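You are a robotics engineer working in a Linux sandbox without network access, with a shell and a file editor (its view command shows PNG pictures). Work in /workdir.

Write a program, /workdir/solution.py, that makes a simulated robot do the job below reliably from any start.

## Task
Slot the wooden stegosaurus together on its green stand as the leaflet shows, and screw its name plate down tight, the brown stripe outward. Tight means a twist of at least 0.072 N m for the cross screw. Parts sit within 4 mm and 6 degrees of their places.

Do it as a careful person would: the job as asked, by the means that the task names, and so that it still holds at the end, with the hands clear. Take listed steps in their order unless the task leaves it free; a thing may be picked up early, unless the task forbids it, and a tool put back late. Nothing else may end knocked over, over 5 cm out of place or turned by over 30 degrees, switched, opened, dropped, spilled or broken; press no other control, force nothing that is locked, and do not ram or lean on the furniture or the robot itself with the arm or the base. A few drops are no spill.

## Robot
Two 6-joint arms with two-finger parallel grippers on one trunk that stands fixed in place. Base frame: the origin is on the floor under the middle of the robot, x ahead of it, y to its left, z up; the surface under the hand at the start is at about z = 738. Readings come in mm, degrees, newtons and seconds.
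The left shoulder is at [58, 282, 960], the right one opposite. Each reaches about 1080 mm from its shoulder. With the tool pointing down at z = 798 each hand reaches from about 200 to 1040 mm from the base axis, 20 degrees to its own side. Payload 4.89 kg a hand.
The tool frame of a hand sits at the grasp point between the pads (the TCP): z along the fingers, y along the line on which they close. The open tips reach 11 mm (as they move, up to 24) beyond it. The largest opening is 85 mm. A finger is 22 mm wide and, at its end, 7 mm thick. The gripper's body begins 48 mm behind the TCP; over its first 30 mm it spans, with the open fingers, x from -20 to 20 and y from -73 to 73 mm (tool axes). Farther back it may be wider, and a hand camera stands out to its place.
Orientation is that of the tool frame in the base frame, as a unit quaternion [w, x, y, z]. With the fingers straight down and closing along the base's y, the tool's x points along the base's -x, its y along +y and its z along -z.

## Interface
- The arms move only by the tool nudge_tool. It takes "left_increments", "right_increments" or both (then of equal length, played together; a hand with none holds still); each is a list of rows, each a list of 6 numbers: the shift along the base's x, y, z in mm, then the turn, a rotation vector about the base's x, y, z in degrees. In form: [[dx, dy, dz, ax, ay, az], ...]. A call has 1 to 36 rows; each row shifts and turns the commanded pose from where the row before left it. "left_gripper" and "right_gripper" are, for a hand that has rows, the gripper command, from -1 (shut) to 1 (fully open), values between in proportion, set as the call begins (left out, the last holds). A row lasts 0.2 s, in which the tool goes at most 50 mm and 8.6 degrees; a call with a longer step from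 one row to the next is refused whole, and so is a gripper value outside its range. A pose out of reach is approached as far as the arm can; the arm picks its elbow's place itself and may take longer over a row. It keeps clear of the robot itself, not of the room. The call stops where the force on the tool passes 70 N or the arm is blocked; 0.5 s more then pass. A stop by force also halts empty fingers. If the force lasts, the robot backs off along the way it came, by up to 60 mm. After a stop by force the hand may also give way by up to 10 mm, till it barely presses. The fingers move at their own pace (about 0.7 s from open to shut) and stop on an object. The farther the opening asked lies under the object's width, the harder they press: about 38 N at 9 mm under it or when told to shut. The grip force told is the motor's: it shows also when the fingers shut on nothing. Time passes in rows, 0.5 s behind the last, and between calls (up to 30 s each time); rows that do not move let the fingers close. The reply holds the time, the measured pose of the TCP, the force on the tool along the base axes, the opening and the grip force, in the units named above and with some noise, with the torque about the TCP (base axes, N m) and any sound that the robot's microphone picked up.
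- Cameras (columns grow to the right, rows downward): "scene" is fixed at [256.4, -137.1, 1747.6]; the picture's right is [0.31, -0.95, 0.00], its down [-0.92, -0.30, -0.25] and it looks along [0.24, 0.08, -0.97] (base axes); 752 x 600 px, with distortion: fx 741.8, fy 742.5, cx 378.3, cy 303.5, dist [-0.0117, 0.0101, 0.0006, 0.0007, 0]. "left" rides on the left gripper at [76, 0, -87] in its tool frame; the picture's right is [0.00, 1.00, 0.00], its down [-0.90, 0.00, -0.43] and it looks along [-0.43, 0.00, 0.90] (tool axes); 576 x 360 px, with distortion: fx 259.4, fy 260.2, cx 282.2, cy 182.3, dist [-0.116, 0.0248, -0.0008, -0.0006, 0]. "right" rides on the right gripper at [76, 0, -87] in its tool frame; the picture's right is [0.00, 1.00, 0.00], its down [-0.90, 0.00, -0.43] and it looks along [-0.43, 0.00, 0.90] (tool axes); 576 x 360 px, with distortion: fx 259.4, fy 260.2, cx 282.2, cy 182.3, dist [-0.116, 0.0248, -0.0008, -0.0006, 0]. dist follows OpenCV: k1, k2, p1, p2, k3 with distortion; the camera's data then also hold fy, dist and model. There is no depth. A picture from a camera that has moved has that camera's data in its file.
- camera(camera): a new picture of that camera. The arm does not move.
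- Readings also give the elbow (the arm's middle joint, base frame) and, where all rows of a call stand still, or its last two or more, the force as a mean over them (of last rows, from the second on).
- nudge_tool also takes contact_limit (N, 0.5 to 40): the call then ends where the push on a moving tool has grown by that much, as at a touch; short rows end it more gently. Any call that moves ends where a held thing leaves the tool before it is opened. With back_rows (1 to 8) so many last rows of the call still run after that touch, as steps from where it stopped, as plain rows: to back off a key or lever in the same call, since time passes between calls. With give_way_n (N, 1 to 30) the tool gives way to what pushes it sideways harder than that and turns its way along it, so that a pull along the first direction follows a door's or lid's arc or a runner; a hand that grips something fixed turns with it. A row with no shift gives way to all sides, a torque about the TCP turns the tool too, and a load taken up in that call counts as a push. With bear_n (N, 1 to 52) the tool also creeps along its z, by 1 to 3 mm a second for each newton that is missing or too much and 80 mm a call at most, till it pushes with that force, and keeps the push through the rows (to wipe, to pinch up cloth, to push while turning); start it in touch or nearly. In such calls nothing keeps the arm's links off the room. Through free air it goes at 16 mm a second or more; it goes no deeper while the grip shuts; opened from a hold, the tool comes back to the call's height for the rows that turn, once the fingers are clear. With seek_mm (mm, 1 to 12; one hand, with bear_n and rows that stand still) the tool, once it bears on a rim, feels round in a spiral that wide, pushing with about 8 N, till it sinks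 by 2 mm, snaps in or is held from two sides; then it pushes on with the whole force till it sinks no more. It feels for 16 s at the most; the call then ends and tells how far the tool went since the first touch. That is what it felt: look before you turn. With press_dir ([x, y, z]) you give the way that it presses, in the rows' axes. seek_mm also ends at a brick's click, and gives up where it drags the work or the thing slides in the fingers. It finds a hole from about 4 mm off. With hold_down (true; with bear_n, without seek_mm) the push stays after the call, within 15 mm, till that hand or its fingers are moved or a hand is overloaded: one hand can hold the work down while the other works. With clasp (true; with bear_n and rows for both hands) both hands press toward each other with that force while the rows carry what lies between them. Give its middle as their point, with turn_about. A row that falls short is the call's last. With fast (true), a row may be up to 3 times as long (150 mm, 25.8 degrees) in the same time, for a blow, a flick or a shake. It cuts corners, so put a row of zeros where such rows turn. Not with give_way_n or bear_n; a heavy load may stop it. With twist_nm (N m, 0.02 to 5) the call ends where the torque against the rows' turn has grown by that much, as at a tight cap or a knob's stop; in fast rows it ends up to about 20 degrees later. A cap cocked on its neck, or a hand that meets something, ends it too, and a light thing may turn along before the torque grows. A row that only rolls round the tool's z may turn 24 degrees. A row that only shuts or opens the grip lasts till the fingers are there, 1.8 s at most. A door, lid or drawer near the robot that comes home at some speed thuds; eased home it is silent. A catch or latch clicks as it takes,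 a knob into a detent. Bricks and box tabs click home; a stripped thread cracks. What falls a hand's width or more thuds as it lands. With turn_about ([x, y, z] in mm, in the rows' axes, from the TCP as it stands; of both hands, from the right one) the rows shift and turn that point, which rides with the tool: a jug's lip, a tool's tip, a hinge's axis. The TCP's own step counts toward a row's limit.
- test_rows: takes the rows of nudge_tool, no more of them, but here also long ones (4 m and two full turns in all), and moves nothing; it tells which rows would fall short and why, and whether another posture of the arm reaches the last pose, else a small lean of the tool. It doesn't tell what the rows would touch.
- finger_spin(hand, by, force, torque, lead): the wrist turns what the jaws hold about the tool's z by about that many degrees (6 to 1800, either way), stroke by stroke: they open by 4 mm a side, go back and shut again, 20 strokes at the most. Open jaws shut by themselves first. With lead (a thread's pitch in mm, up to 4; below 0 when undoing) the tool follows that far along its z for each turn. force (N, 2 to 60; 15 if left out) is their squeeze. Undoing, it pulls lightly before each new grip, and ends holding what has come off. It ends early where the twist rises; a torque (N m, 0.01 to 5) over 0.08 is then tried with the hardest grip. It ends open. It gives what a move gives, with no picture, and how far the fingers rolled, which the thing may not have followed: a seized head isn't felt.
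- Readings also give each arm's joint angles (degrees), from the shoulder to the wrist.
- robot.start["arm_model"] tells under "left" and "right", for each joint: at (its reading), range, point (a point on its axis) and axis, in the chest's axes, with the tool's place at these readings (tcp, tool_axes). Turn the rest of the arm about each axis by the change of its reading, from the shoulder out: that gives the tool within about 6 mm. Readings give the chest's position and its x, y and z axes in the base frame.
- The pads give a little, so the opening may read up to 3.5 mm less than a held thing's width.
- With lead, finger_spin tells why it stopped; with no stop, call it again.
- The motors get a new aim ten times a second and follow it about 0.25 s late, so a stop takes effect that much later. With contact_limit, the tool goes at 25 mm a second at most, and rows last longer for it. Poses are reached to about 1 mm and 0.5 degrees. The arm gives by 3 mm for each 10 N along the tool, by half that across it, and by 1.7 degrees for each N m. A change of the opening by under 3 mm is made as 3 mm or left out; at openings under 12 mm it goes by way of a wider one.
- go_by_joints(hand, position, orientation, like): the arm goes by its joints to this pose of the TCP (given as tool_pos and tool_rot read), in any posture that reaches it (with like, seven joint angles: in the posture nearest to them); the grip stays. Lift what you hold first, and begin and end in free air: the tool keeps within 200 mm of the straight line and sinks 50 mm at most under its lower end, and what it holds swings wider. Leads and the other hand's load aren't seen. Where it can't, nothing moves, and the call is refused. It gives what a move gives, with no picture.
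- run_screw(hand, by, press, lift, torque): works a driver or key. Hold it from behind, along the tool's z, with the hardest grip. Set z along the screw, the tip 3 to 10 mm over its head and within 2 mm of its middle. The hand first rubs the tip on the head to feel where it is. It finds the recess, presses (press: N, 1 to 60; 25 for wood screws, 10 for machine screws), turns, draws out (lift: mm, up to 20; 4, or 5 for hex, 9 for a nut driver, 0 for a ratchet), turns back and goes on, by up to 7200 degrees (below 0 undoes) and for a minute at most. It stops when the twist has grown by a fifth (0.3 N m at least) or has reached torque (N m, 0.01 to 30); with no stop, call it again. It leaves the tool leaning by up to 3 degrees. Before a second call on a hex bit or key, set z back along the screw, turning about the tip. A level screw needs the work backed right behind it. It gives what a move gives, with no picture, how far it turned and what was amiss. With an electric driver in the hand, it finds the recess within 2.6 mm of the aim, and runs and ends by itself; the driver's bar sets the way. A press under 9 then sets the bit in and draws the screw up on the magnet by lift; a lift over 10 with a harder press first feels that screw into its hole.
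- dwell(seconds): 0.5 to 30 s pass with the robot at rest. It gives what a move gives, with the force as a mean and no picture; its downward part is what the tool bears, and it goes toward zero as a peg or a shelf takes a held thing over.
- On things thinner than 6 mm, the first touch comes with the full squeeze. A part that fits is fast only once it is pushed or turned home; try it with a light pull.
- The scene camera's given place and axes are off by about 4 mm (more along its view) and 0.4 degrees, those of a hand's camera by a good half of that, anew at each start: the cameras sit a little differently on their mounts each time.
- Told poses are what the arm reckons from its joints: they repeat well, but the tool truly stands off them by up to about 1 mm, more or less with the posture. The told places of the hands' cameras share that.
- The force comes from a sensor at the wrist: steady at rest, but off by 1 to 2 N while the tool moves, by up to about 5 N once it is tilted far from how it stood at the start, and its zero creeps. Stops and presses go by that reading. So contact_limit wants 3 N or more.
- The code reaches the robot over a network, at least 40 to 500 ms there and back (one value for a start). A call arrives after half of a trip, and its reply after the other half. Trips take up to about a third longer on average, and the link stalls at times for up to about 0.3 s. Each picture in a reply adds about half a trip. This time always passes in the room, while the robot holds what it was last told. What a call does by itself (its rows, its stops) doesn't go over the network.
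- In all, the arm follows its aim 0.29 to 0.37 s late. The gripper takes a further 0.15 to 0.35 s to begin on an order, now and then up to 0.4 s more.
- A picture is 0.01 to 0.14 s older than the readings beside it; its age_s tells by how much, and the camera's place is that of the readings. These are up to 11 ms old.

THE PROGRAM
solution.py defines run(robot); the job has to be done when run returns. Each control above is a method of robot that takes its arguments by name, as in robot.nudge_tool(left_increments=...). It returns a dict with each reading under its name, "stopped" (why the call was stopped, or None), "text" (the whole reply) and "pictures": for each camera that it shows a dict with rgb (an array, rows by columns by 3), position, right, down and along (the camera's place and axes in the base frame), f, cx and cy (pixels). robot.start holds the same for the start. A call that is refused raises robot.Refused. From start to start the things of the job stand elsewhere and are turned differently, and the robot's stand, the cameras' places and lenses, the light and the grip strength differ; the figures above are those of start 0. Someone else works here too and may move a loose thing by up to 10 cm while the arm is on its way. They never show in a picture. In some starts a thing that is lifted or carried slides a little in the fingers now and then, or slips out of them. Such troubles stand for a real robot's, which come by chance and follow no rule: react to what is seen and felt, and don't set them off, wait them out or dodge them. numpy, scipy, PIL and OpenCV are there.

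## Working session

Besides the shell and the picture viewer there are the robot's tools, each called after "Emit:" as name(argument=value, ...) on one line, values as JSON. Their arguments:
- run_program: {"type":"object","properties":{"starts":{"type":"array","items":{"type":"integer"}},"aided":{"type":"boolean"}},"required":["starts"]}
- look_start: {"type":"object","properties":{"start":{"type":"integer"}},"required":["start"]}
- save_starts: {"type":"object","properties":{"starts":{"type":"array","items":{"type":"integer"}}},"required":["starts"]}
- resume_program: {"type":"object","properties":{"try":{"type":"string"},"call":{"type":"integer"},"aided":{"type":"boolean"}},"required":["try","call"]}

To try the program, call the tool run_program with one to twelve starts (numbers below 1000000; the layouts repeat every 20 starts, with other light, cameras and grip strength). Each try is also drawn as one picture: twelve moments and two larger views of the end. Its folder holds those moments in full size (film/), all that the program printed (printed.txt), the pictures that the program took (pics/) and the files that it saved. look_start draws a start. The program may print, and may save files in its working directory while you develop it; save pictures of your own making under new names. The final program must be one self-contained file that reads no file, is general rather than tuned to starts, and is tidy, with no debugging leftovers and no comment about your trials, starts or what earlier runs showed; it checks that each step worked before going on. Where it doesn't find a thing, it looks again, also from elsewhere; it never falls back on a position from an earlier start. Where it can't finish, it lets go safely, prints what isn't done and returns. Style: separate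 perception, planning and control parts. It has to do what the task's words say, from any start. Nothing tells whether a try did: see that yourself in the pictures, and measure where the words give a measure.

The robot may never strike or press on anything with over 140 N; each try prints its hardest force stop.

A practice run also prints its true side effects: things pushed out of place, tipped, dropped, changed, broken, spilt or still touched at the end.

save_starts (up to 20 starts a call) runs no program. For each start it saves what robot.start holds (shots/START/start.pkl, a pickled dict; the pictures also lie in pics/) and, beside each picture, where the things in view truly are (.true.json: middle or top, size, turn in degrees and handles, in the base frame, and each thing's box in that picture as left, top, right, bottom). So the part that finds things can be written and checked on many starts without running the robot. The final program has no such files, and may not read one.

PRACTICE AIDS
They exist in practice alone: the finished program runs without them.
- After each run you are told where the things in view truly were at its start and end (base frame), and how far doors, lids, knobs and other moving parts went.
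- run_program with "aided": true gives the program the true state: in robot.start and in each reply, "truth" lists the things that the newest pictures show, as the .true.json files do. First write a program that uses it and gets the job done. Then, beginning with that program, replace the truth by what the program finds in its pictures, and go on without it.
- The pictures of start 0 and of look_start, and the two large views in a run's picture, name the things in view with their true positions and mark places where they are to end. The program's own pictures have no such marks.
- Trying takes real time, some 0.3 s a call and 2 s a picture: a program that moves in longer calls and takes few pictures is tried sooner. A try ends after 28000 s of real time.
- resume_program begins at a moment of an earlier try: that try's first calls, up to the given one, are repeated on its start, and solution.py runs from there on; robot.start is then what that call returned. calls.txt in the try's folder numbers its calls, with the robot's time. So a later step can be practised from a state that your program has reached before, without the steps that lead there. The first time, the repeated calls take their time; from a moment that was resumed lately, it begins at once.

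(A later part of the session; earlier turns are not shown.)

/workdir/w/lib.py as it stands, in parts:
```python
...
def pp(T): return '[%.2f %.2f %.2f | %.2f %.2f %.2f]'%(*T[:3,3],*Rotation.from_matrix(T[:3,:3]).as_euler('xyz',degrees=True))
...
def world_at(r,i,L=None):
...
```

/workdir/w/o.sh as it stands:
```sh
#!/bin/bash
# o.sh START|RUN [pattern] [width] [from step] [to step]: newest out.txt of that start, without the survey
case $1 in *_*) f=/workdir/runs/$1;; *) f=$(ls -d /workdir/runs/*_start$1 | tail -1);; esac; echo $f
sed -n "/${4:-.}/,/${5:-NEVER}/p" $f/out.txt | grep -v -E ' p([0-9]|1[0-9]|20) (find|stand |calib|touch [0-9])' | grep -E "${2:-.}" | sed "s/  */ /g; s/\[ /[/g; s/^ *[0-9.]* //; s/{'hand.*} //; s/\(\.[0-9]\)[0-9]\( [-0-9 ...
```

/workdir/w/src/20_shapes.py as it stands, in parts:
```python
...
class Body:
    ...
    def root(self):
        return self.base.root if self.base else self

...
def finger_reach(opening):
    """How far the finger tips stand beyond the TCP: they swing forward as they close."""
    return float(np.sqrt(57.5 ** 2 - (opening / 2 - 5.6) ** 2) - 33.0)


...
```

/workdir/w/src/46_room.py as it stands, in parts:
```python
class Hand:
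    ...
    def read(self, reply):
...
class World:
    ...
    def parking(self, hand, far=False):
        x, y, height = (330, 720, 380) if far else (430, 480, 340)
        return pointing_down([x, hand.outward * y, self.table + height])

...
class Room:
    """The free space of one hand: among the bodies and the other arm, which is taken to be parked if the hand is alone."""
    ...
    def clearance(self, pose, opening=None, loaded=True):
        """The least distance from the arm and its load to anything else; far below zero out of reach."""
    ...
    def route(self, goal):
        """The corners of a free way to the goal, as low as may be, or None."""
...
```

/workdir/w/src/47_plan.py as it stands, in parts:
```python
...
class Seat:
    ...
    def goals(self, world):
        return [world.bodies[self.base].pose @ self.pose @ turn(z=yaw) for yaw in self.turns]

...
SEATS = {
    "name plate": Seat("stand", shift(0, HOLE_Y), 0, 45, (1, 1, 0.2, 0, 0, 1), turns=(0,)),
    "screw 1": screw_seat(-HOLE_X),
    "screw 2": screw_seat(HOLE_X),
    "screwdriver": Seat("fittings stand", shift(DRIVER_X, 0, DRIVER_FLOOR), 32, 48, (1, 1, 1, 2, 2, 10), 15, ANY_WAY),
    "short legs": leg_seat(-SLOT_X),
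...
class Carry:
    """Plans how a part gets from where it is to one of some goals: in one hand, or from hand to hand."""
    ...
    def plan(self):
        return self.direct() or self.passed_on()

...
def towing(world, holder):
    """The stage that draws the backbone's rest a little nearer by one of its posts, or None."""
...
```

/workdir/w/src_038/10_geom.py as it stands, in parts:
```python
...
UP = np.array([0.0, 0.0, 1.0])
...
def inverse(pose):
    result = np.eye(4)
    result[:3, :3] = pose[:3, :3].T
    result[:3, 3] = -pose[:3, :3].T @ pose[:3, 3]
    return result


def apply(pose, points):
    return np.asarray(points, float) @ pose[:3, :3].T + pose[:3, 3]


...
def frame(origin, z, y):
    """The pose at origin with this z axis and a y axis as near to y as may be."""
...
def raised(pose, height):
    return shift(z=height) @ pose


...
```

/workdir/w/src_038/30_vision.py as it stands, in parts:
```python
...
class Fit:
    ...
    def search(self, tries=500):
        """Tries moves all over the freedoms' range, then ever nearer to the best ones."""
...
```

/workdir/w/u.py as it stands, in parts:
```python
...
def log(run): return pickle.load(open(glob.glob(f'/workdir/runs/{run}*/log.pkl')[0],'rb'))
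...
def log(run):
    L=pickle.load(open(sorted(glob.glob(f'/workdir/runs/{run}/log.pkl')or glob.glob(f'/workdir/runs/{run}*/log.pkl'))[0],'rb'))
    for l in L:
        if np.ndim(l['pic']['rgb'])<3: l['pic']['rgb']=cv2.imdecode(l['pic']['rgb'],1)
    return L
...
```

```bash
cd /workdir/w; grep -m2 "would meet" ../runs/040_start67/out.txt | cut -c1-260; grep -E "^c(251|252|438) " ../runs/040_start67/calls.log | cut -c1-130; grep -E "^c(70[3-5]|73[67]) " ../runs/040_start67/calls.log | cut -c1-250; cat > t38.py <<'E'
from lib import *
L=log('040_start62');w=world_at('040_start62',len(L)-1,L);a,b=w.hands;print(a.chain.limits.T)
b.pose=w.parking(b,True);s=SEATS['screwdriver'];st=Carry(w,a.load,s.goals(w),s.rise).plan()[0]
g=raised(st.pose,s.rise)@inverse(a.hold);r=Room(w,a);print(pp(g),[round(r.clearance(raised(g,z))) for z in range(0,300,30)],bool(r.route(g)))
b.pose=w.parking(b);print('far route',bool(Room(w,b).route(w.parking(b,True))),Room(w,b).clearance(w.parking(b,True)))
L=log('040_start69');w=world_at('040_start69',len(L)-1,L);h=w.bodies.get('backbone rest');print(h and pp(h.pose),w.bodies['backbone'].root.name,pp(w.bodies['leaflet'].pose), h and towing(w,h))
for r in ('040_start65','040_start61','040_start68'):
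    L=log(r);i=[i for i,l in enumerate(L) if l['tag']=='close' and l['bases'].get('tail spikes')=='backbone'][0];w=world_at(r,i,L);t=w.bodies['tail spikes']
    for a in w.hands: a.pose=w.parking(a);a.opening=0.
    for a in w.hands:
      for side in (1,-1):
        p=frame(apply(t.pose,(43+finger_reach(0))*UP),-UP,side*t.pose[:3,0]);print(r,a.side,[round(Room(w,a).clearance(raised(p,z)),1) for z in (-19,-10,0,10,25,50)])
E
python t38.py; ./o.sh 65 "" 130 "c1024 " "c1054 " | grep -v "> nudge" | head
```

```text
 658.0 c252 p97    > nudge_tool {} ["right hand out of reach, approached as far as the arm can: row 4 (row 4: the arm would meet the robot's body; short by 6.0 mm and 3.0 degrees)"]
1129.2 c438 p182    > nudge_tool {} ["right hand out of reach, approached as far as the arm can: row 21 (row 21: the arm would meet the robot's body; short by 2.0 mm and 8.0 degrees)"]
c252 nudge_tool right {'right_increments': [-27.1, -42.1, -0.7, 6.2, 3.9, -24.3, 5]} [200.7, -492.0, 792.1] [0.5, -1.7, 0.5] [0.2,
c438 nudge_tool right {'right_increments': [-19.1, 47.4, 2.3, 40.2, -12.0, 210.3, 28]} [206.6, -95.3, 802.1] [0.4, -0.7, -0.2] [0.
c703 nudge_tool right {'right_increments': [-0.8, 48.4, -45.3, 0.0, -0.0, 0.0, 15], 'contact_limit': 4.0} [469.7, -245.8, 788.4] [2.6, -2.8, -0.6] [0.28, 0.23, 0.34] 0.0 stopped in row 15 (right hand): the force on the tool changed by as much as was 
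c704 nudge_tool right {'right_increments': [0.9, -43.9, 40.0, 0.1, -0.2, 0.3, 8]} [470.4, -290.0, 828.6] [2.5, -1.4, -0.5] [0.13, 0.25, 0.32] 0.0 None None
c705 nudge_tool left {'left_increments': [0.1, 0.0, 3.9, 0.0, 0.0, 0.0, 3]} [469.3, -198.9, 879.9] [0.3, 0.6, -1.1] [-0.1, 0.06, -0.03] 0.0 None None
c736 nudge_tool right {'right_increments': [-0.2, -0.5, 16.5, -0.4, 0.0, 0.2, 6]} [464.6, -225.8, 802.9] [1.0, -1.2, -1.6] [0.16, 0.14, 0.03] 26.0 None None
c737 nudge_tool right {'right_increments': [0.2, -0.5, 23.9, 0.0, 0.0, 0.0, 4]} [464.1, -225.6, 827.2] [1.3, -0.6, -1.0] [0.11, 0.18, 0.03] 0.0 stopped in row 4 (right hand): the held thing left the tool; the commanded pose is now the measured one No
[[-165.  -90.    7.  -61.   25. -170.]
 [ 165.  107.  152.  268.  150.  170.]]
[343.01 -380.47 869.71 | -179.76 0.14 131.75] [-4, -3, -1, -1, 1, 3, 7, -1000, -1000, -1000] False
far route True 28.0
[1011.64 -91.09 747.72 | 0.00 0.00 -90.70] backbone rest [1134.23 -189.55 746.89 | 0.00 0.00 -91.41] None
040_start65 left [-1000.0, -1000.0, -1000.0, -1000.0, -1000.0, -1000.0]
040_start65 left [-1000.0, -1000.0, -1000.0, -1000.0, -1000.0, -1000.0]
040_start65 right [-2.7, 1.2, 6.5, 12.2, 22.9, 28.0]
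040_start65 right [-2.7, 1.2, 6.5, 12.2, 22.9, 28.0]
040_start61 left [-2.5, 1.1, 6.6, 12.3, 23.0, 28.0]
040_start61 left [-2.5, 1.1, 6.6, 12.3, 23.0, 28.0]
040_start61 right [-2.5, 1.1, 6.6, 12.3, 23.0, 28.0]
040_start61 right [-2.5, 1.1, 6.6, 12.3, 23.0, 28.0]
040_start68 left [-2.8, 0.4, 6.0, 12.1, 22.7, 28.0]
040_start68 left [-2.8, 0.4, 6.0, 12.1, 22.7, 28.0]
040_start68 right [-2.8, 0.4, 6.0, 12.1, 22.7, 28.0]
040_start68 right [-2.8, 0.4, 6.0, 12.1, 22.7, 28.0]
/workdir/runs/040_start65
c1024 p367 started [-0.6 -0.2 8.2 | 1.1 -0.4 0.2] [1.6 -0.2 2. ]
c1032 p370 seated tail spikes 0.54 [0.4 -0.4 8.5 | 1.5 -0.4 1.3] backbone 0.42 [-0.6 -0.2 0.5 | -0.5 0.2 0.0]
c1032 p370 TRUTH ike piece [786 -246 845] y109 t1 rel[128. 18. 84.]; backbone [749 -136 833] y-71 t1 rel[12. 19. 72.]
c1039 p370 bear orange rib left [-0.0 0.0 108.2 | -179.6 0.1 -121.0] [0.8 -0.6 -9.6] [-1.4 0.6 17.4]
c1046 p370 bear orange rib right [-0.0 0.0 108.2 | -179.6 0.0 -111.8] [1.2 0.0 -10.3] [-2. -1.1 18.9]
c1054 p373 inspected backbone 0.49 [-0.6 -1.0 0.3 | -1.4 -0.1 -0.1]
```

```bash
cd /workdir/w; cat > t39.py <<'E'
import re,glob,numpy as np
for f in sorted(glob.glob('/workdir/runs/0[34][09]*/out.txt')):
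    if '/030' in f: continue
    C={l.split()[0]:l for l in open(f.replace('out.txt','calls.log'))};O=open(f).read().split('\n')
    ft=lambda n:' '.join(re.findall(r'\[[^\]]*\]',C['c%d'%n].split('} ')[-1])[1:3]).replace(',','') if 'c%d'%n in C else ''
    for i,l in enumerate(O):
        if 'driven' in l:
            n=int(l.split()[1][1:]);hang=any('hangs' in m for m in O[i:i+4]);tw='twist' in C['c%d'%n]
            if tw or hang: print(f.split('/')[-2][1:].replace('_start',':'),'HANG' if hang else '    ','tw' if tw else '  ',re.sub(r'(\.\d)\d',r'\1',re.search(r'driven (\[[^\]]*\])',l)[1]),ft(n-1).split('] ')[1],ft(n),ft(n+1).split('] ')[1],ft(n+2).split('] ')[1])
E
python t39.py; sed -n '/^c669 /,/^c679 /p' ../runs/040_start67/calls.log | sed 's/_increments//; s/nudge_tool//' | cut -c1-170; cat > ../solution.py <<'E'
import numpy as np
def run(robot):
    s=robot.start;print(s['arm_model']['right']['range'])
    p=np.array(s['right_tool_pos']);sh=np.array([58,-282.])
    for z in (822,870):
      for ang in (-20,10):
        for yaw in (0,90,-90):
            o=''
            for r in (300,285,270,255,240):
                g=np.r_[sh+r*np.array([np.cos(np.radians(ang)),np.sin(np.radians(ang))]),z]
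                t=robot.test_rows(right_increments=[[*(g-p)[:2],0,0,0,yaw],[0,0,(g-p)[2],0,0,0]])['text']
                o+=' %d:%s'%(r,'SHORT' if 'short by' in t else 'ok')
            print(z,ang,yaw,o)
    print(t[-300:])
E
```

```text
39:60      tw [1.4 0.3 -5.7 | 0.7 1.0 -101.0] [0.05 -0.17 -0.02] [-0.6 0.3 -0.2] [0.03 -0.12 -0.19] [-0.01 -0.06 -0.16] [-0.05 -0.02 -0.02]
39:60 HANG    [5.3 -1.0 3.5 | 0.3 -0.1 -138.3] [-0.06 0.03 -0.02] [-0.2 0.5 -0.9] [-0.06 -0.01 -0.02] [-0.04 -0.12 -0.02] [0.05 -0.04 0.02]
39:60      tw [0.5 -1.2 -5.5 | 0.3 -1.4 -103.9] [-0.07 0.01 -0.01] [0.1 0.2 -0.4] [-0.05 0.02 0.0] [-0.07 -0.05 -0.02] [-0.03 -0.06 -0.01]
39:63      tw [-0.3 -1.9 -4.5 | -0.4 0.0 -50.8] [0.1 0.04 -0.01] [0.7 -1.3 0.2] [0.17 0.02 -0.18] [0.15 -0.08 -0.15] [0.06 0.08 -0.02]
39:63      tw [-0.3 -1.4 -5.6 | -0.5 -0.5 -45.6] [0.12 0.11 -0.01] [0.0 -0.8 0.4] [0.11 0.13 -0.08] [0.13 0.02 -0.16] [0.19 0.03 -0.05]
39:64      tw [-1.1 1.6 -5.7 | -0.5 1.0 -135.7] [-0.2 0.07 -0.02] [1.2 1.7 1.6] [-0.2 0.13 -0.03] [-0.2 0.18 -0.06] [-0.2 0.15 -0.03]
39:64 HANG tw [0.6 0.2 -9.0 | 2.2 -0.2 40.8] [-0.35 0.05 -0.01] [0.4 0.2 0.8] [-0.11 0.0 -0.14] [-0.17 0.04 -0.15] [-0.25 0.07 -0.05]
40:61      tw [0.0 1.8 -5.2 | 1.5 -1.4 82.0] [-0.05 0.06 -0.03] [0.7 1.0 1.5] [-0.04 0.11 -0.17] [-0.09 0.04 -0.2] [-0.07 0.04 -0.04]
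40:61 HANG    [2.3 0.2 -12.0 | -1.0 -0.4 71.8] [-0.02 0.08 -0.01] [0.7 0.6 1.6] [-0.05 0.12 -0.19] [-0.02 0.02 -0.08] [-0.04 0.05 -0.07]
40:61 HANG tw [-0.0 -1.1 -4.2 | -0.5 -0.6 -27.5] [0.0 0.07 -0.03] [0.6 0.7 1.0] [-0.05 0.05 -0.03] [-0.05 0.03 -0.17] [-0.09 0.07 -0.08]
40:62      tw [1.4 -0.5 -4.0 | 0.5 0.5 -24.3] [-0.09 -0.05 -0.01] [0.0 -0.1 0.4] [0.03 -0.02 -0.15] [-0.03 -0.1 -0.14] [-0.01 0.0 -0.01]
40:62 HANG tw [2.9 0.4 -4.3 | 2.2 -0.3 -44.9] [0.05 -0.02 -0.01] [0.3 -0.2 0.2] [-0.01 -0.03 -0.13] [-0.05 -0.09 -0.15] [0.04 0.08 -0.04]
40:65      tw [0.1 -1.8 -4.1 | -1.0 0.9 -8.8] [0.15 -0.09 -0.01] [-0.3 -0.6 1.4] [0.14 -0.08 -0.17] [0.15 -0.09 -0.16] [0.17 -0.06 -0.03]
40:65 HANG tw [0.2 -1.0 -4.9 | 0.3 -0.3 -105.6] [0.16 -0.04 -0.03] [-0.1 -1.3 1.1] [0.15 -0.05 -0.03] [0.19 -0.08 -0.14] [0.2 -0.1 -0.05]
40:67      tw [-2.1 -0.8 -4.0 | -0.2 0.7 -92.9] [-0.16 -0.03 0.0] [-0.4 0.6 1.0] [-0.12 -0.05 -0.19] [-0.19 0.07 -0.15] [-0.15 0.04 -0.01]
40:67 HANG    [-4.8 -1.0 6.0 | -1.0 -0.5 -132.1] [-0.11 0.01 0.01] [0.4 1.3 -1.5] [-0.2 0.07 -0.02] [-0.13 0.0 -0.02] [0.09 0.1 -0.03]
40:67      tw [0.1 -0.0 -2.4 | -0.5 1.2 -70.8] [-0.13 0.02 0.0] [-0.3 0.9 0.9] [-0.15 -0.11 0.0] [-0.18 -0.04 -0.14] [-0.12 -0.08 -0.05]
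40:67      tw [-0.3 -0.3 -2.5 | 0.1 1.4 -78.0] [-0.09 -0.01 -0.01] [-0.5 0.1 0.4] [-0.05 -0.05 -0.01] [-0.15 0.03 -0.18] [-0.12 0.05 -0.02]
40:68 HANG tw [-0.5 1.7 -6.0 | 1.0 0.1 -9.9] [-0.08 0.08 -0.02] [1.1 0.2 1.3] [-0.02 0.16 -0.18] [0.02 0.1 -0.17] [-0.05 0.06 -0.04]
40:68      tw [-0.7 2.1 -6.2 | -0.7 0.2 -86.8] [-0.13 0.04 -0.02] [0.0 0.6 3.0] [-0.1 -0.03 -0.16] [-0.18 0.15 -0.16] [-0.05 0.06 -0.05]
40:69 HANG    [-0.3 3.0 2.0 | -0.9 0.2 -152.3] [-0.01 -0.02 -0.01] [1.0 -0.8 -0.3] [0.1 0.13 -0.01] [-0.08 0.13 -0.02] [-0.1 0.14 -0.02]
40:69      tw [0.8 0.9 -4.6 | 0.6 0.9 -61.0] [-0.05 0.02 -0.01] [0.8 -0.7 0.6] [0.04 0.1 -0.13] [0.12 -0.02 -0.17] [0.0 0.08 -0.02]
40:69 HANG tw [-0.0 -0.2 -5.9 | 0.1 1.1 -113.7] [0.07 0.14 -0.03] [0.1 -0.5 1.6] [0.0 0.03 -0.18] [-0.01 0.08 -0.16] [0.05 0.04 -0.04]
c669 run_screw left {'hand': 'left', 'by': 2400, 'press': 10, 'lift': 4, 'torque': 0.14} [491.4, -129.1, 864.5] [-0.2, 0.6, -2.6] [-0.1, 0.01, 0.0] 34.0 None None
c670  left {'left': [0.0, 0.0, 6.8, 0.0, 0.0, 0.0, 5]} [491.7, -129.2, 871.0] [-0.1, 1.0, -1.8] [-0.18, 0.01, -0.01] 34.0 None None
c671 dwell right {'seconds': 0.8} [429.6, -480.1, 1078.8] [0.9, -0.7, 0.8] [0.09, 0.15, -0.02] 84.8 None None
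c672  left {'left': [1.7, -2.1, -1.9, -0.6, 0.2, 114.9, 16], 'contact_limit': 4.0} [493.2, -131.6, 868.8] [-0.3, 1.4, -1.4] [-0.23, -0.01, 0.01] 34.0 None None
c674 dwell right {'seconds': 0.8} [429.6, -480.1, 1078.8] [0.9, -0.4, 0.3] [0.05, 0.15, -0.03] 84.8 None None
c675  left {'left': [-2.1, 1.7, 0.2, -0.2, -0.1, 0.6, 3], 'contact_limit': 4.0} [491.8, -129.1, 869.1] [-0.4, 0.9, -1.2] [-0.16, -0.03, 0.0] 34.0 None None
c676 run_screw left {'hand': 'left', 'by': 2400, 'press': 10, 'lift': 4, 'torque': 0.14} [488.9, -128.8, 857.3] [-0.4, 0.6, 1.0] [-0.12, -0.05, -0.19] 34.0 the twist has 
c677  left {'left': [-0.0, 0.0, -0.0, -0.0, -0.0, 3.0, 1]} [489.1, -128.9, 857.3] [0.4, 1.2, -0.9] [-0.19, 0.07, -0.15] 34.0 None None
c678  left {'left': [0.2, -0.1, 14.0, -0.0, 0.1, 0.2, 9]} [489.3, -128.8, 871.9] [0.1, 1.0, -1.3] [-0.15, 0.04, -0.01] 34.0 None None
c679 dwell right {'seconds': 0.8} [429.6, -480.1, 1078.8] [0.8, -0.4, 0.2] [0.05, 0.13, -0.01] 84.8 None None
```

Emit:
run_program(starts=[62], aided=true)

```text
start 62: the program ran to its end; ended at 8 s after 60 calls; force stops 0; side effects: none; picture: runs/041_start62/film.png
truly, at the start (base frame, mm): dinosaur stand middle [470.0, -174.0, 742.0], turned -86.0 degrees; short leg frame middle [497.0, -341.0, 780.0], turned -4.0 degrees; tall leg frame middle [509.0, 91.0, 789.0], turned -33.0 degrees; red rib middle [432.0, 141.0, 777.0], turned -33.0 degrees; orange rib middle [451.0, -338.0, 787.0], turned -4.0 degrees; yellow rib middle [470.0, 116.0, 783.0], turned -33.0 degrees; blue rib middle [393.0, 166.0, 770.0], turned -33.0 degrees; tail spike piece middle [405.0, -335.0, 762.0], turned -4.0 degrees; dinosaur backbone middle [634.0, -197.0, 786.0], turned -98.0 degrees; dinosaur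 head middle [579.0, -79.0, 746.0], turned -101.0 degrees; name plate middle [356.0, -174.0, 756.0], turned -94.0 degrees; cross screw middle [593.0, -36.0, 738.0], turned -62.0 degrees; cross screw middle [439.0, -41.0, 738.0], turned -60.0 degrees; red round brick middle [557.0, 313.0, 746.0], turned 85.0 degrees; purple two-by-two brick middle [559.0, 375.0, 746.0], turned -91.0 degrees; stegosaurus leaflet middle [804.0, -148.0, 867.0], turned -88.0 degrees
truly, at the end (base frame, mm): dinosaur stand middle [470.0, -174.0, 742.0], turned -86.0 degrees; short leg frame middle [497.0, -341.0, 780.0], turned -4.0 degrees; tall leg frame middle [509.0, 91.0, 789.0], turned -33.0 degrees; red rib middle [432.0, 141.0, 777.0], turned -33.0 degrees; orange rib middle [451.0, -338.0, 787.0], turned -4.0 degrees; yellow rib middle [470.0, 116.0, 783.0], turned -33.0 degrees; blue rib middle [393.0, 166.0, 770.0], turned -33.0 degrees; tail spike piece middle [405.0, -335.0, 762.0], turned -4.0 degrees; dinosaur backbone middle [634.0, -197.0, 786.0], turned -98.0 degrees; dinosaur head middle [579.0, -79.0, 746.0], turned -101.0 degrees; name plate middle [356.0, -174.0, 756.0], turned -94.0 degrees; cross screw middle [593.0, -36.0, 738.0], turned -62.0 degrees; cross screw middle [439.0, -41.0, 738.0], turned -60.0 degrees; red round brick middle [557.0, 313.0, 746.0], turned 85.0 degrees; purple two-by-two brick middle [559.0, 375.0, 746.0], turned -91.0 degrees; stegosaurus leaflet middle [804.0, -148.0, 867.0], turned -88.0 degrees
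[[-170.0, 170.0], [-95.0, 112.0], [0.0, 0.0], [2.0, 164.0], [-66.0, 273.0], [-170.0, 170.0], [-175.0, 175.0]]
822 -20 0  300:ok 285:ok 270:ok 255:SHORT 240:SHORT
822 -20 90  300:ok 285:ok 270:ok 255:SHORT 240:SHORT
822 -20 -90  300:ok 285:ok 270:ok 255:SHORT 240:SHORT
822 10 0  300:ok 285:ok 270:ok 255:ok 240:ok
822 10 90  300:ok 285:ok 270:ok 255:ok 240:ok
822 10 -90  300:ok 285:ok 270:ok 255:ok 240:ok
870 -20 0  300:ok 285:ok 270:ok 255:ok 240:ok
870 -20 90  300:ok 285:ok 270:ok 255:ok 240:ok
870 -20 -90  300:ok 285:ok 270:ok 255:ok 240:ok
870 10 0  300:ok 285:ok 270:ok 255:ok 240:ok
870 10 90  300:ok 285:ok 270:ok 255:ok 240:ok
870 10 -90  300:ok 285:ok 270:ok 255:ok 240:ok
every row is in reach
```

```bash
cd /workdir/w; ls; wc -l src/*.py
```

```text
a.png
a.txt
all.txt
b.png
b.txt
base.py
build.sh
c14.pkl
c6.pkl
dev.py
e1.py
ed.py
exp_base.py
lib.py
m14.pkl
mk.sh
o.sh
o1.txt
o2.txt
opt.py
sc0.png
sc1.png
sc2.png
sc3.png
sc4.png
screws.pkl
src
src_032
src_035
src_038
t1.py
t10.py
t11.py
t12.py
t13.py
t14.py
t15.py
t16.py
t17.py
t18.py
t19.py
t2.py
t20.py
t21.py
t22.py
t23.py
t24.py
t3.py
t30.py
t31.py
t32.py
t33.py
t34.py
t35.py
t36.py
t37.py
t38.py
t39.py
t4.py
t5.out
t5.py
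t6.py
t7.py
t8.py
t8a.txt
t8b.txt
t9.py
tr.py
u.py
v.py
x1.py
x2.py
x3.py
x_arm.py
x_build.py
x_ins.py
x_probe.py
x_screws.py
x_survey.py
z.py
    16 src/00_head.py
    95 src/10_geom.py
   376 src/20_shapes.py
   274 src/30_vision.py
   466 src/35_search.py
    65 src/45_chain.py
   205 src/46_room.py
   337 src/47_plan.py
   212 src/50_control.py
   184 src/55_lookout.py
   155 src/60_job.py
   420 src/65_fitting.py
   110 src/70_run.py
  2915 total
```

```bash
cd /workdir/w; cat src/00_head.py src/45_chain.py src/46_room.py
```

```text
"""Builds the wooden stegosaurus on its stand and screws its name plate down.

Parts of this file, in order: geometry, shapes, perception, planning, control, the job.
Lengths are in mm, angles in degrees and poses are 4 x 4 matrices in the base frame.
"""
import contextlib
import copy
import dataclasses
import functools
import itertools

import cv2
import numpy as np
from scipy.spatial.distance import cdist
from scipy.spatial.transform import Rotation



# ======================================================================================
# Planning: reach, free space, viewpoints and grips
# ======================================================================================
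class Chain:
    """The joints of one arm, kept in the posture that it starts in."""

    def __init__(self, model, chest):
        self.used = [i for i, axis in enumerate(model["axis"]) if norm(axis) > 0.5]
        self.rest = np.array(model["at"], float)[self.used]
        self.limits = np.array(model["range"], float)[self.used] + [5, -5]
        self.limits[2, 1], self.limits[4] = 152, (25, 150)
        self.points = apply(chest, np.array(model["point"])[self.used])
        self.axes = unit(np.array(model["axis"])[self.used]) @ chest[:3, :3].T
        self.rest_tool = chest @ frame(model["tcp"], model["tool_axes"][2], model["tool_axes"][1])

    def forward(self, joints):
        """The tool's pose, and a point on and the direction of each joint's axis."""
        motion, points, axes = np.eye(4), [], []
        for point, axis, angle in zip(self.points, self.axes, joints - self.rest):
            points.append(apply(motion, point))
            axes.append(motion[:3, :3] @ axis)
            step = turn(*axis * angle)
            step[:3, 3] = point - step[:3, :3] @ point
            motion = motion @ step
        return motion @ self.rest_tool, np.array(points), np.array(axes)

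    def solve(self, pose, strict=True):
        """Joint angles for a tool pose, or None where the arm can't take it."""
        joints = self.rest.copy()
        for _ in range(40):
            tool, points, axes = self.forward(joints)
            miss = np.r_[(pose[:3, 3] - tool[:3, 3]) / 300, np.cross(tool[:3, 2], pose[:3, 2])]
            if norm(miss) < 1e-4:
                break
            swing = axes[:5] - np.outer(axes[:5] @ tool[:3, 2], tool[:3, 2])
            slope = np.c_[np.cross(axes[:5], tool[:3, 3] - points[:5]) / 300, swing].T
            step = np.linalg.solve(slope.T @ slope + 1e-4 * np.eye(5), slope.T @ miss)
            joints[:5] += np.degrees(step) * min(1.0, 0.5 / np.abs(step).max())
        roll = np.arctan2(np.cross(tool[:3, 0], pose[:3, 0]) @ axes[5], tool[:3, 0] @ pose[:3, 0])
        joints[5] = (joints[5] + np.degrees(roll) + 180) % 360 - 180
        within = np.all(joints >= self.limits[:, 0]) and np.all(joints <= self.limits[:, 1])
        return joints if not strict or (within and norm(miss) < 1e-3) else None

    def way(self, start, end, step, swing):
        """Poses on the straight line from start to end, rolling the way round that the wrist can."""
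        distance, angle = gap(start, end)
        first, last = self.solve(start, False), self.solve(end, False)
        if angle < 25 and abs(first[5] - last[5]) < 120:
            count = int(max(1, np.ceil(distance / step), np.ceil(angle / swing)))
            return [blend(start, end, (i + 1) / count) for i in range(count)]
        errors = [inverse(self.forward(joints)[0]) @ pose for joints, pose in ((first, start), (last, end))]
        count = int(max(np.ceil(distance / step), np.ceil(angle / swing), 1))
        while True:
            poses = []
            for share in np.linspace(0, 1, count + 1):
                pose = self.forward(first + share * (last - first))[0] @ blend(*errors, share)
                pose[:3, 3] = start[:3, 3] + share * (end[:3, 3] - start[:3, 3])
                poses.append(pose)
            widest = max(gap(a, b)[1] for a, b in zip(poses, poses[1:]))
            if widest <= swing:
                return poses[1:]
            count = int(np.ceil(count * widest / swing))



class Hand:
    """The state of an arm: its gripper, its camera, its load and the pose that it is bound for.

    Hold is the load's pose in the tool frame as last seen, and gripped the one that it had when it was taken or last slid.
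    """

    LINK_RADIUS = 58.0

    def __init__(self, side, start):
        self.side, self.outward = side, 1 if side == "left" else -1
        chest = frame(start["chest position"], start["chest axes"][2], start["chest axes"][1])
        self.chain = Chain(start["arm_model"][side], chest)
        self.load = self.hold = self.gripped = self.bound = None
        self.offset = np.eye(4)
        self.read(start)
        self.lens = start["pictures"][side]
        self.mount, self.correction = inverse(self.pose) @ camera_pose(self.lens), np.eye(4)

    def read(self, reply):
        told = shift(*reply[f"{self.side}_tool_pos"])
        told[:3, :3] = Rotation.from_quat(np.roll(reply[f"{self.side}_tool_rot"], -1)).as_matrix()
        self.pose = told @ self.offset
        self.width = float(reply[f"{self.side}_width"])
        self.opening = float(np.clip(round(self.width), 0, FULL_OPENING))
        self.force = np.array(reply[f"{self.side}_contact_force"], float)
        self.torque = np.array(reply[f"{self.side}_torque"], float)
        if self.load:
            self.load.pose = self.pose @ self.hold

    def limbs(self, joints):
        """Points along the middle of the upper arm, of the forearm and of the wrist."""
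        corners = self.chain.forward(joints)[1]
        upper_arm = [corners[0], corners[1], corners[2] + corners[1] - corners[0], corners[2]]
        return [np.vstack([np.linspace(a, b, int(norm(b - a) / 40) + 2) for a, b in zip(line, line[1:])])
                for line in (upper_arm, corners[2:4], corners[3:])]

    def balls(self, pose):
        """The arm as an obstacle: rows of x, y, z and radius."""
        limbs = np.vstack(self.limbs(self.chain.solve(pose, strict=False)))
        return np.vstack([as_balls(apply(pose, hand_skin(self.opening)), 8), as_balls(limbs, self.LINK_RADIUS + 15)])

    def screens(self, other, pose=None):
        """The blocks of both hands that may stand in the view of this one's camera."""
        pose = self.pose if pose is None else pose
        own = [(block.moved(pose), 0.4 if i < 2 else 2.0) for i, block in enumerate(hand_blocks(self.opening)[:-3])]
        return own + [(block.moved(other.pose), 0.8 if i < 2 else 2.5) for i, block in enumerate(hand_blocks(other.opening))]


def as_balls(points, radius):
    return np.c_[points, np.full(len(points), radius)]


class World:
    """All that is known: the height of the table, the bodies by name, and the two hands."""

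    def __init__(self, hands):
        self.hands, self.table, self.bodies = hands, USUAL_TABLE, {}
        self.bench = shift(600, 0, USUAL_TABLE)
        self.fence = as_balls(np.linspace((0, 0, 700), (0, 0, 1300), 20), 60)

    def fence_off(self):
        """Marks the workplaces to either side as taken: by low things in front and by tall ones at the back."""
        stand, leaflet = self.bodies["stand"], self.bodies.get("leaflet")
        yaws = [bearing(body.pose[:3, 0]) % 180 - 90 for body in (stand, leaflet) if body]
        self.bench = shift(*stand.middle[:2], self.table) @ turn(z=np.mean(yaws))
        grid = itertools.product(range(-160, 480, 40), range(460, 800, 40), range(0, 300, 40), (1, -1))
        points = [(x, side * y, z) for x, y, z, side in grid if z < 1.4 * (x - 150) or (z == 0 and y > 500)]
        self.fence = np.vstack([self.fence, as_balls(apply(self.bench, points), 30)])

    def parking(self, hand, far=False):
        x, y, height = (330, 720, 380) if far else (430, 480, 340)
        return pointing_down([x, hand.outward * y, self.table + height])

    def other(self, hand):
        return self.hands[hand is self.hands[0]]

    def besides(self, *bodies):
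        return [body for body in self.bodies.values() if body not in bodies]

    def group(self, body):
        """The body, followed by all that it bears."""
        return [body] + [rider for other in self.bodies.values() if other.base is body for rider in self.group(other)]

    def move(self, body, pose):
        motion = pose @ inverse(body.pose)
        for member in self.group(body):
            moved = motion @ member.pose
            member.pose = frame(moved[:3, 3], moved[:3, 2], moved[:3, 1])

    def enter(self, body):
        """Takes note of a body that was found and of what it sits in; what it bore is taken to have moved with it."""
        known = self.bodies.setdefault(body.name, body)
        self.move(known, body.pose)
        known.base, known.lost = None, False
        holder, seat = self.bodies.get(HOLDERS.get(body.name)), SEATS.get(body.name)
        if holder and known.pose[2, 2] > 0.99 and holder.shape.box.moved(holder.pose).distance([known.pose[:3, 3]])[0] < 0:
            known.base = holder
        elif seat and seat.is_ready(self) and seat.has_entered(self, known):
            known.base = self.bodies[seat.base]
        return known


class Room:
    """The free space of one hand: among the bodies and the other arm, which is taken to be parked if the hand is alone."""

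    MARGIN = 14.0

    def __init__(self, world, hand, without=(), alone=False):
        self.world, self.hand = world, hand
        bodies = world.besides(hand.load, *without)
        balls = [as_balls(body.cloud, 12 if body.name == "leaflet" else 0) for body in bodies]
        other = world.other(hand)
        poses = [world.parking(other)] if alone else [other.pose, other.bound]
        self.balls = np.vstack([world.fence, *balls, *[other.balls(pose) for pose in poses if pose is not None]])

    def clearance(self, pose, opening=None, loaded=True):
        """The least distance from the arm and its load to anything else; far below zero out of reach."""
        hand = self.hand
        joints = hand.chain.solve(pose)
        if joints is None:
            return -1000.0
        opening = hand.opening if opening is None else opening
        upper_arm, forearm, wrist = hand.limbs(joints)
        skin, links = apply(pose, hand_skin(opening)), np.vstack([forearm, wrist])
        least = min(skin[:, 2].min(), links[:, 2].min() - hand.LINK_RADIUS) - self.world.table
        least = min(least, min(cdist(skin, upper_arm).min(), cdist(wrist, upper_arm).min() - hand.LINK_RADIUS) - 85)
        high = self.balls[self.balls[:, 2] + self.balls[:, 3] > links[:, 2].min() - 2 * hand.LINK_RADIUS]
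        if len(high):
            least = min(least, (cdist(links, high[:, :3]) - high[:, 3]).min() - hand.LINK_RADIUS)
        points = apply(inverse(pose), self.balls[:, :3])
        for block in hand_blocks(opening):
            near = norm(points - block.middle) - self.balls[:, 3] < block.radius + 2 * self.MARGIN
            if near.any():
                least = min(least, (block.distance(points[near]) - self.balls[near, 3]).min())
        if hand.load and loaded:
            shape, points = hand.load.shape, apply(inverse(hand.hold), points)
            near = shape.box.distance(points) - self.balls[:, 3] < 2 * self.MARGIN
            least = (cdist(shape.cloud, points[near]) - self.balls[near, 3]).min(initial=least)
            least = min(least, apply(pose @ hand.hold, shape.cloud)[:, 2].min() - self.world.table)
        return float(min(least, 2 * self.MARGIN))

    def is_free(self, start, end, margin):
        return all(self.clearance(pose) >= margin for pose in self.hand.chain.way(start, end, 22, 12))

    def above(self, pose, height):
        """The pose at that height, drawn in or pushed out as far as the arm's reach demands."""
        inward = unit((self.hand.chain.points[0] - pose[:3, 3]) * (1, 1, 0))
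        for distance in (0, 15, 30, -30, 60, -60, 100, 150):
            higher = shift(*(distance * inward + (height - pose[2, 3]) * UP)) @ pose
            if self.hand.chain.solve(higher) is not None:
                return higher
        return pose

    def route(self, goal):
        """The corners of a free way to the goal, as low as may be, or None."""
        start = self.hand.pose
        leave, arrive = (min(self.clearance(pose) - 1.5, self.MARGIN / 2) for pose in (start, goal))
        if arrive < -3:
            return None
        short = gap(start, goal)[0] < 60
        if self.is_free(start, goal, min(leave, arrive) if short else self.MARGIN):
            return [goal]
        lowest = max(start[2, 3], goal[2, 3])
        for height in np.arange(lowest, max(lowest + 1, self.world.table + 430), 30):
            up, over = self.above(start, height), self.above(goal, height)
            if self.is_free(up, over, self.MARGIN) and self.is_free(start, up, leave) and self.is_free(over, goal, arrive):
                return [up, over, goal]
        return None

    def _outlooks(self, target, eye, yaws):
        """Tool poses that have the target in view from this eye, each with a cost."""
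        mount = self.hand.mount
        for yaw, across, down in itertools.product(yaws, (0, -0.45, 0.45), (-0.15, -0.38)):
            upright = pointing_down([0, 0, 0], yaw)
            ray, wanted = (upright @ mount)[:3, :3] @ unit([across, down, 1]), unit(target - eye)
            lean = angle_between(ray, wanted)
            if lean < 50:
                pose = turn(*unit(np.cross(ray, wanted)) * lean) @ upright
                pose = shift(*(eye - (pose @ mount)[:3, 3])) @ pose
                yield lean / 30 + 1.5 * abs(across) - down + gap(pose, self.hand.pose)[1] / 120, pose

    def viewpoint(self, points, stations, subject=None, share=0.7, yaws=range(-180, 180, 30)):
        """A free pose from which the hand's camera sees that share of the points, else the most, else None.

        A station is the camera's bearing, elevation and distance from the points; earlier ones are preferred.
        """
        target, hand = (points.min(0) + points.max(0)) / 2, self.hand
        options = []
        for rank, (azimuth, elevation, distance) in enumerate(stations):
            eye = target + distance * (np.cos(np.radians(elevation)) * heading(azimuth) + np.sin(np.radians(elevation)) * UP)
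            outlooks = sorted(self._outlooks(target, eye, yaws), key=lambda option: option[0])[:14]
            options += [(cost + 0.4 * rank, pose) for cost, pose in outlooks]
        best, most = None, 0.0 if share else -1.0
        for _, pose in sorted(options, key=lambda option: option[0]):
            if self.clearance(pose) < self.MARGIN + 2:
                continue
            camera = Camera(hand.lens, pose @ hand.mount, hand.screens(self.world.other(hand), pose))
            seen = camera.shows(points, self.world.besides(subject)).mean()
            if seen > most + 0.05 and self.route(pose):
                best, most = pose, seen
                if seen >= share:
                    break
        return best
```

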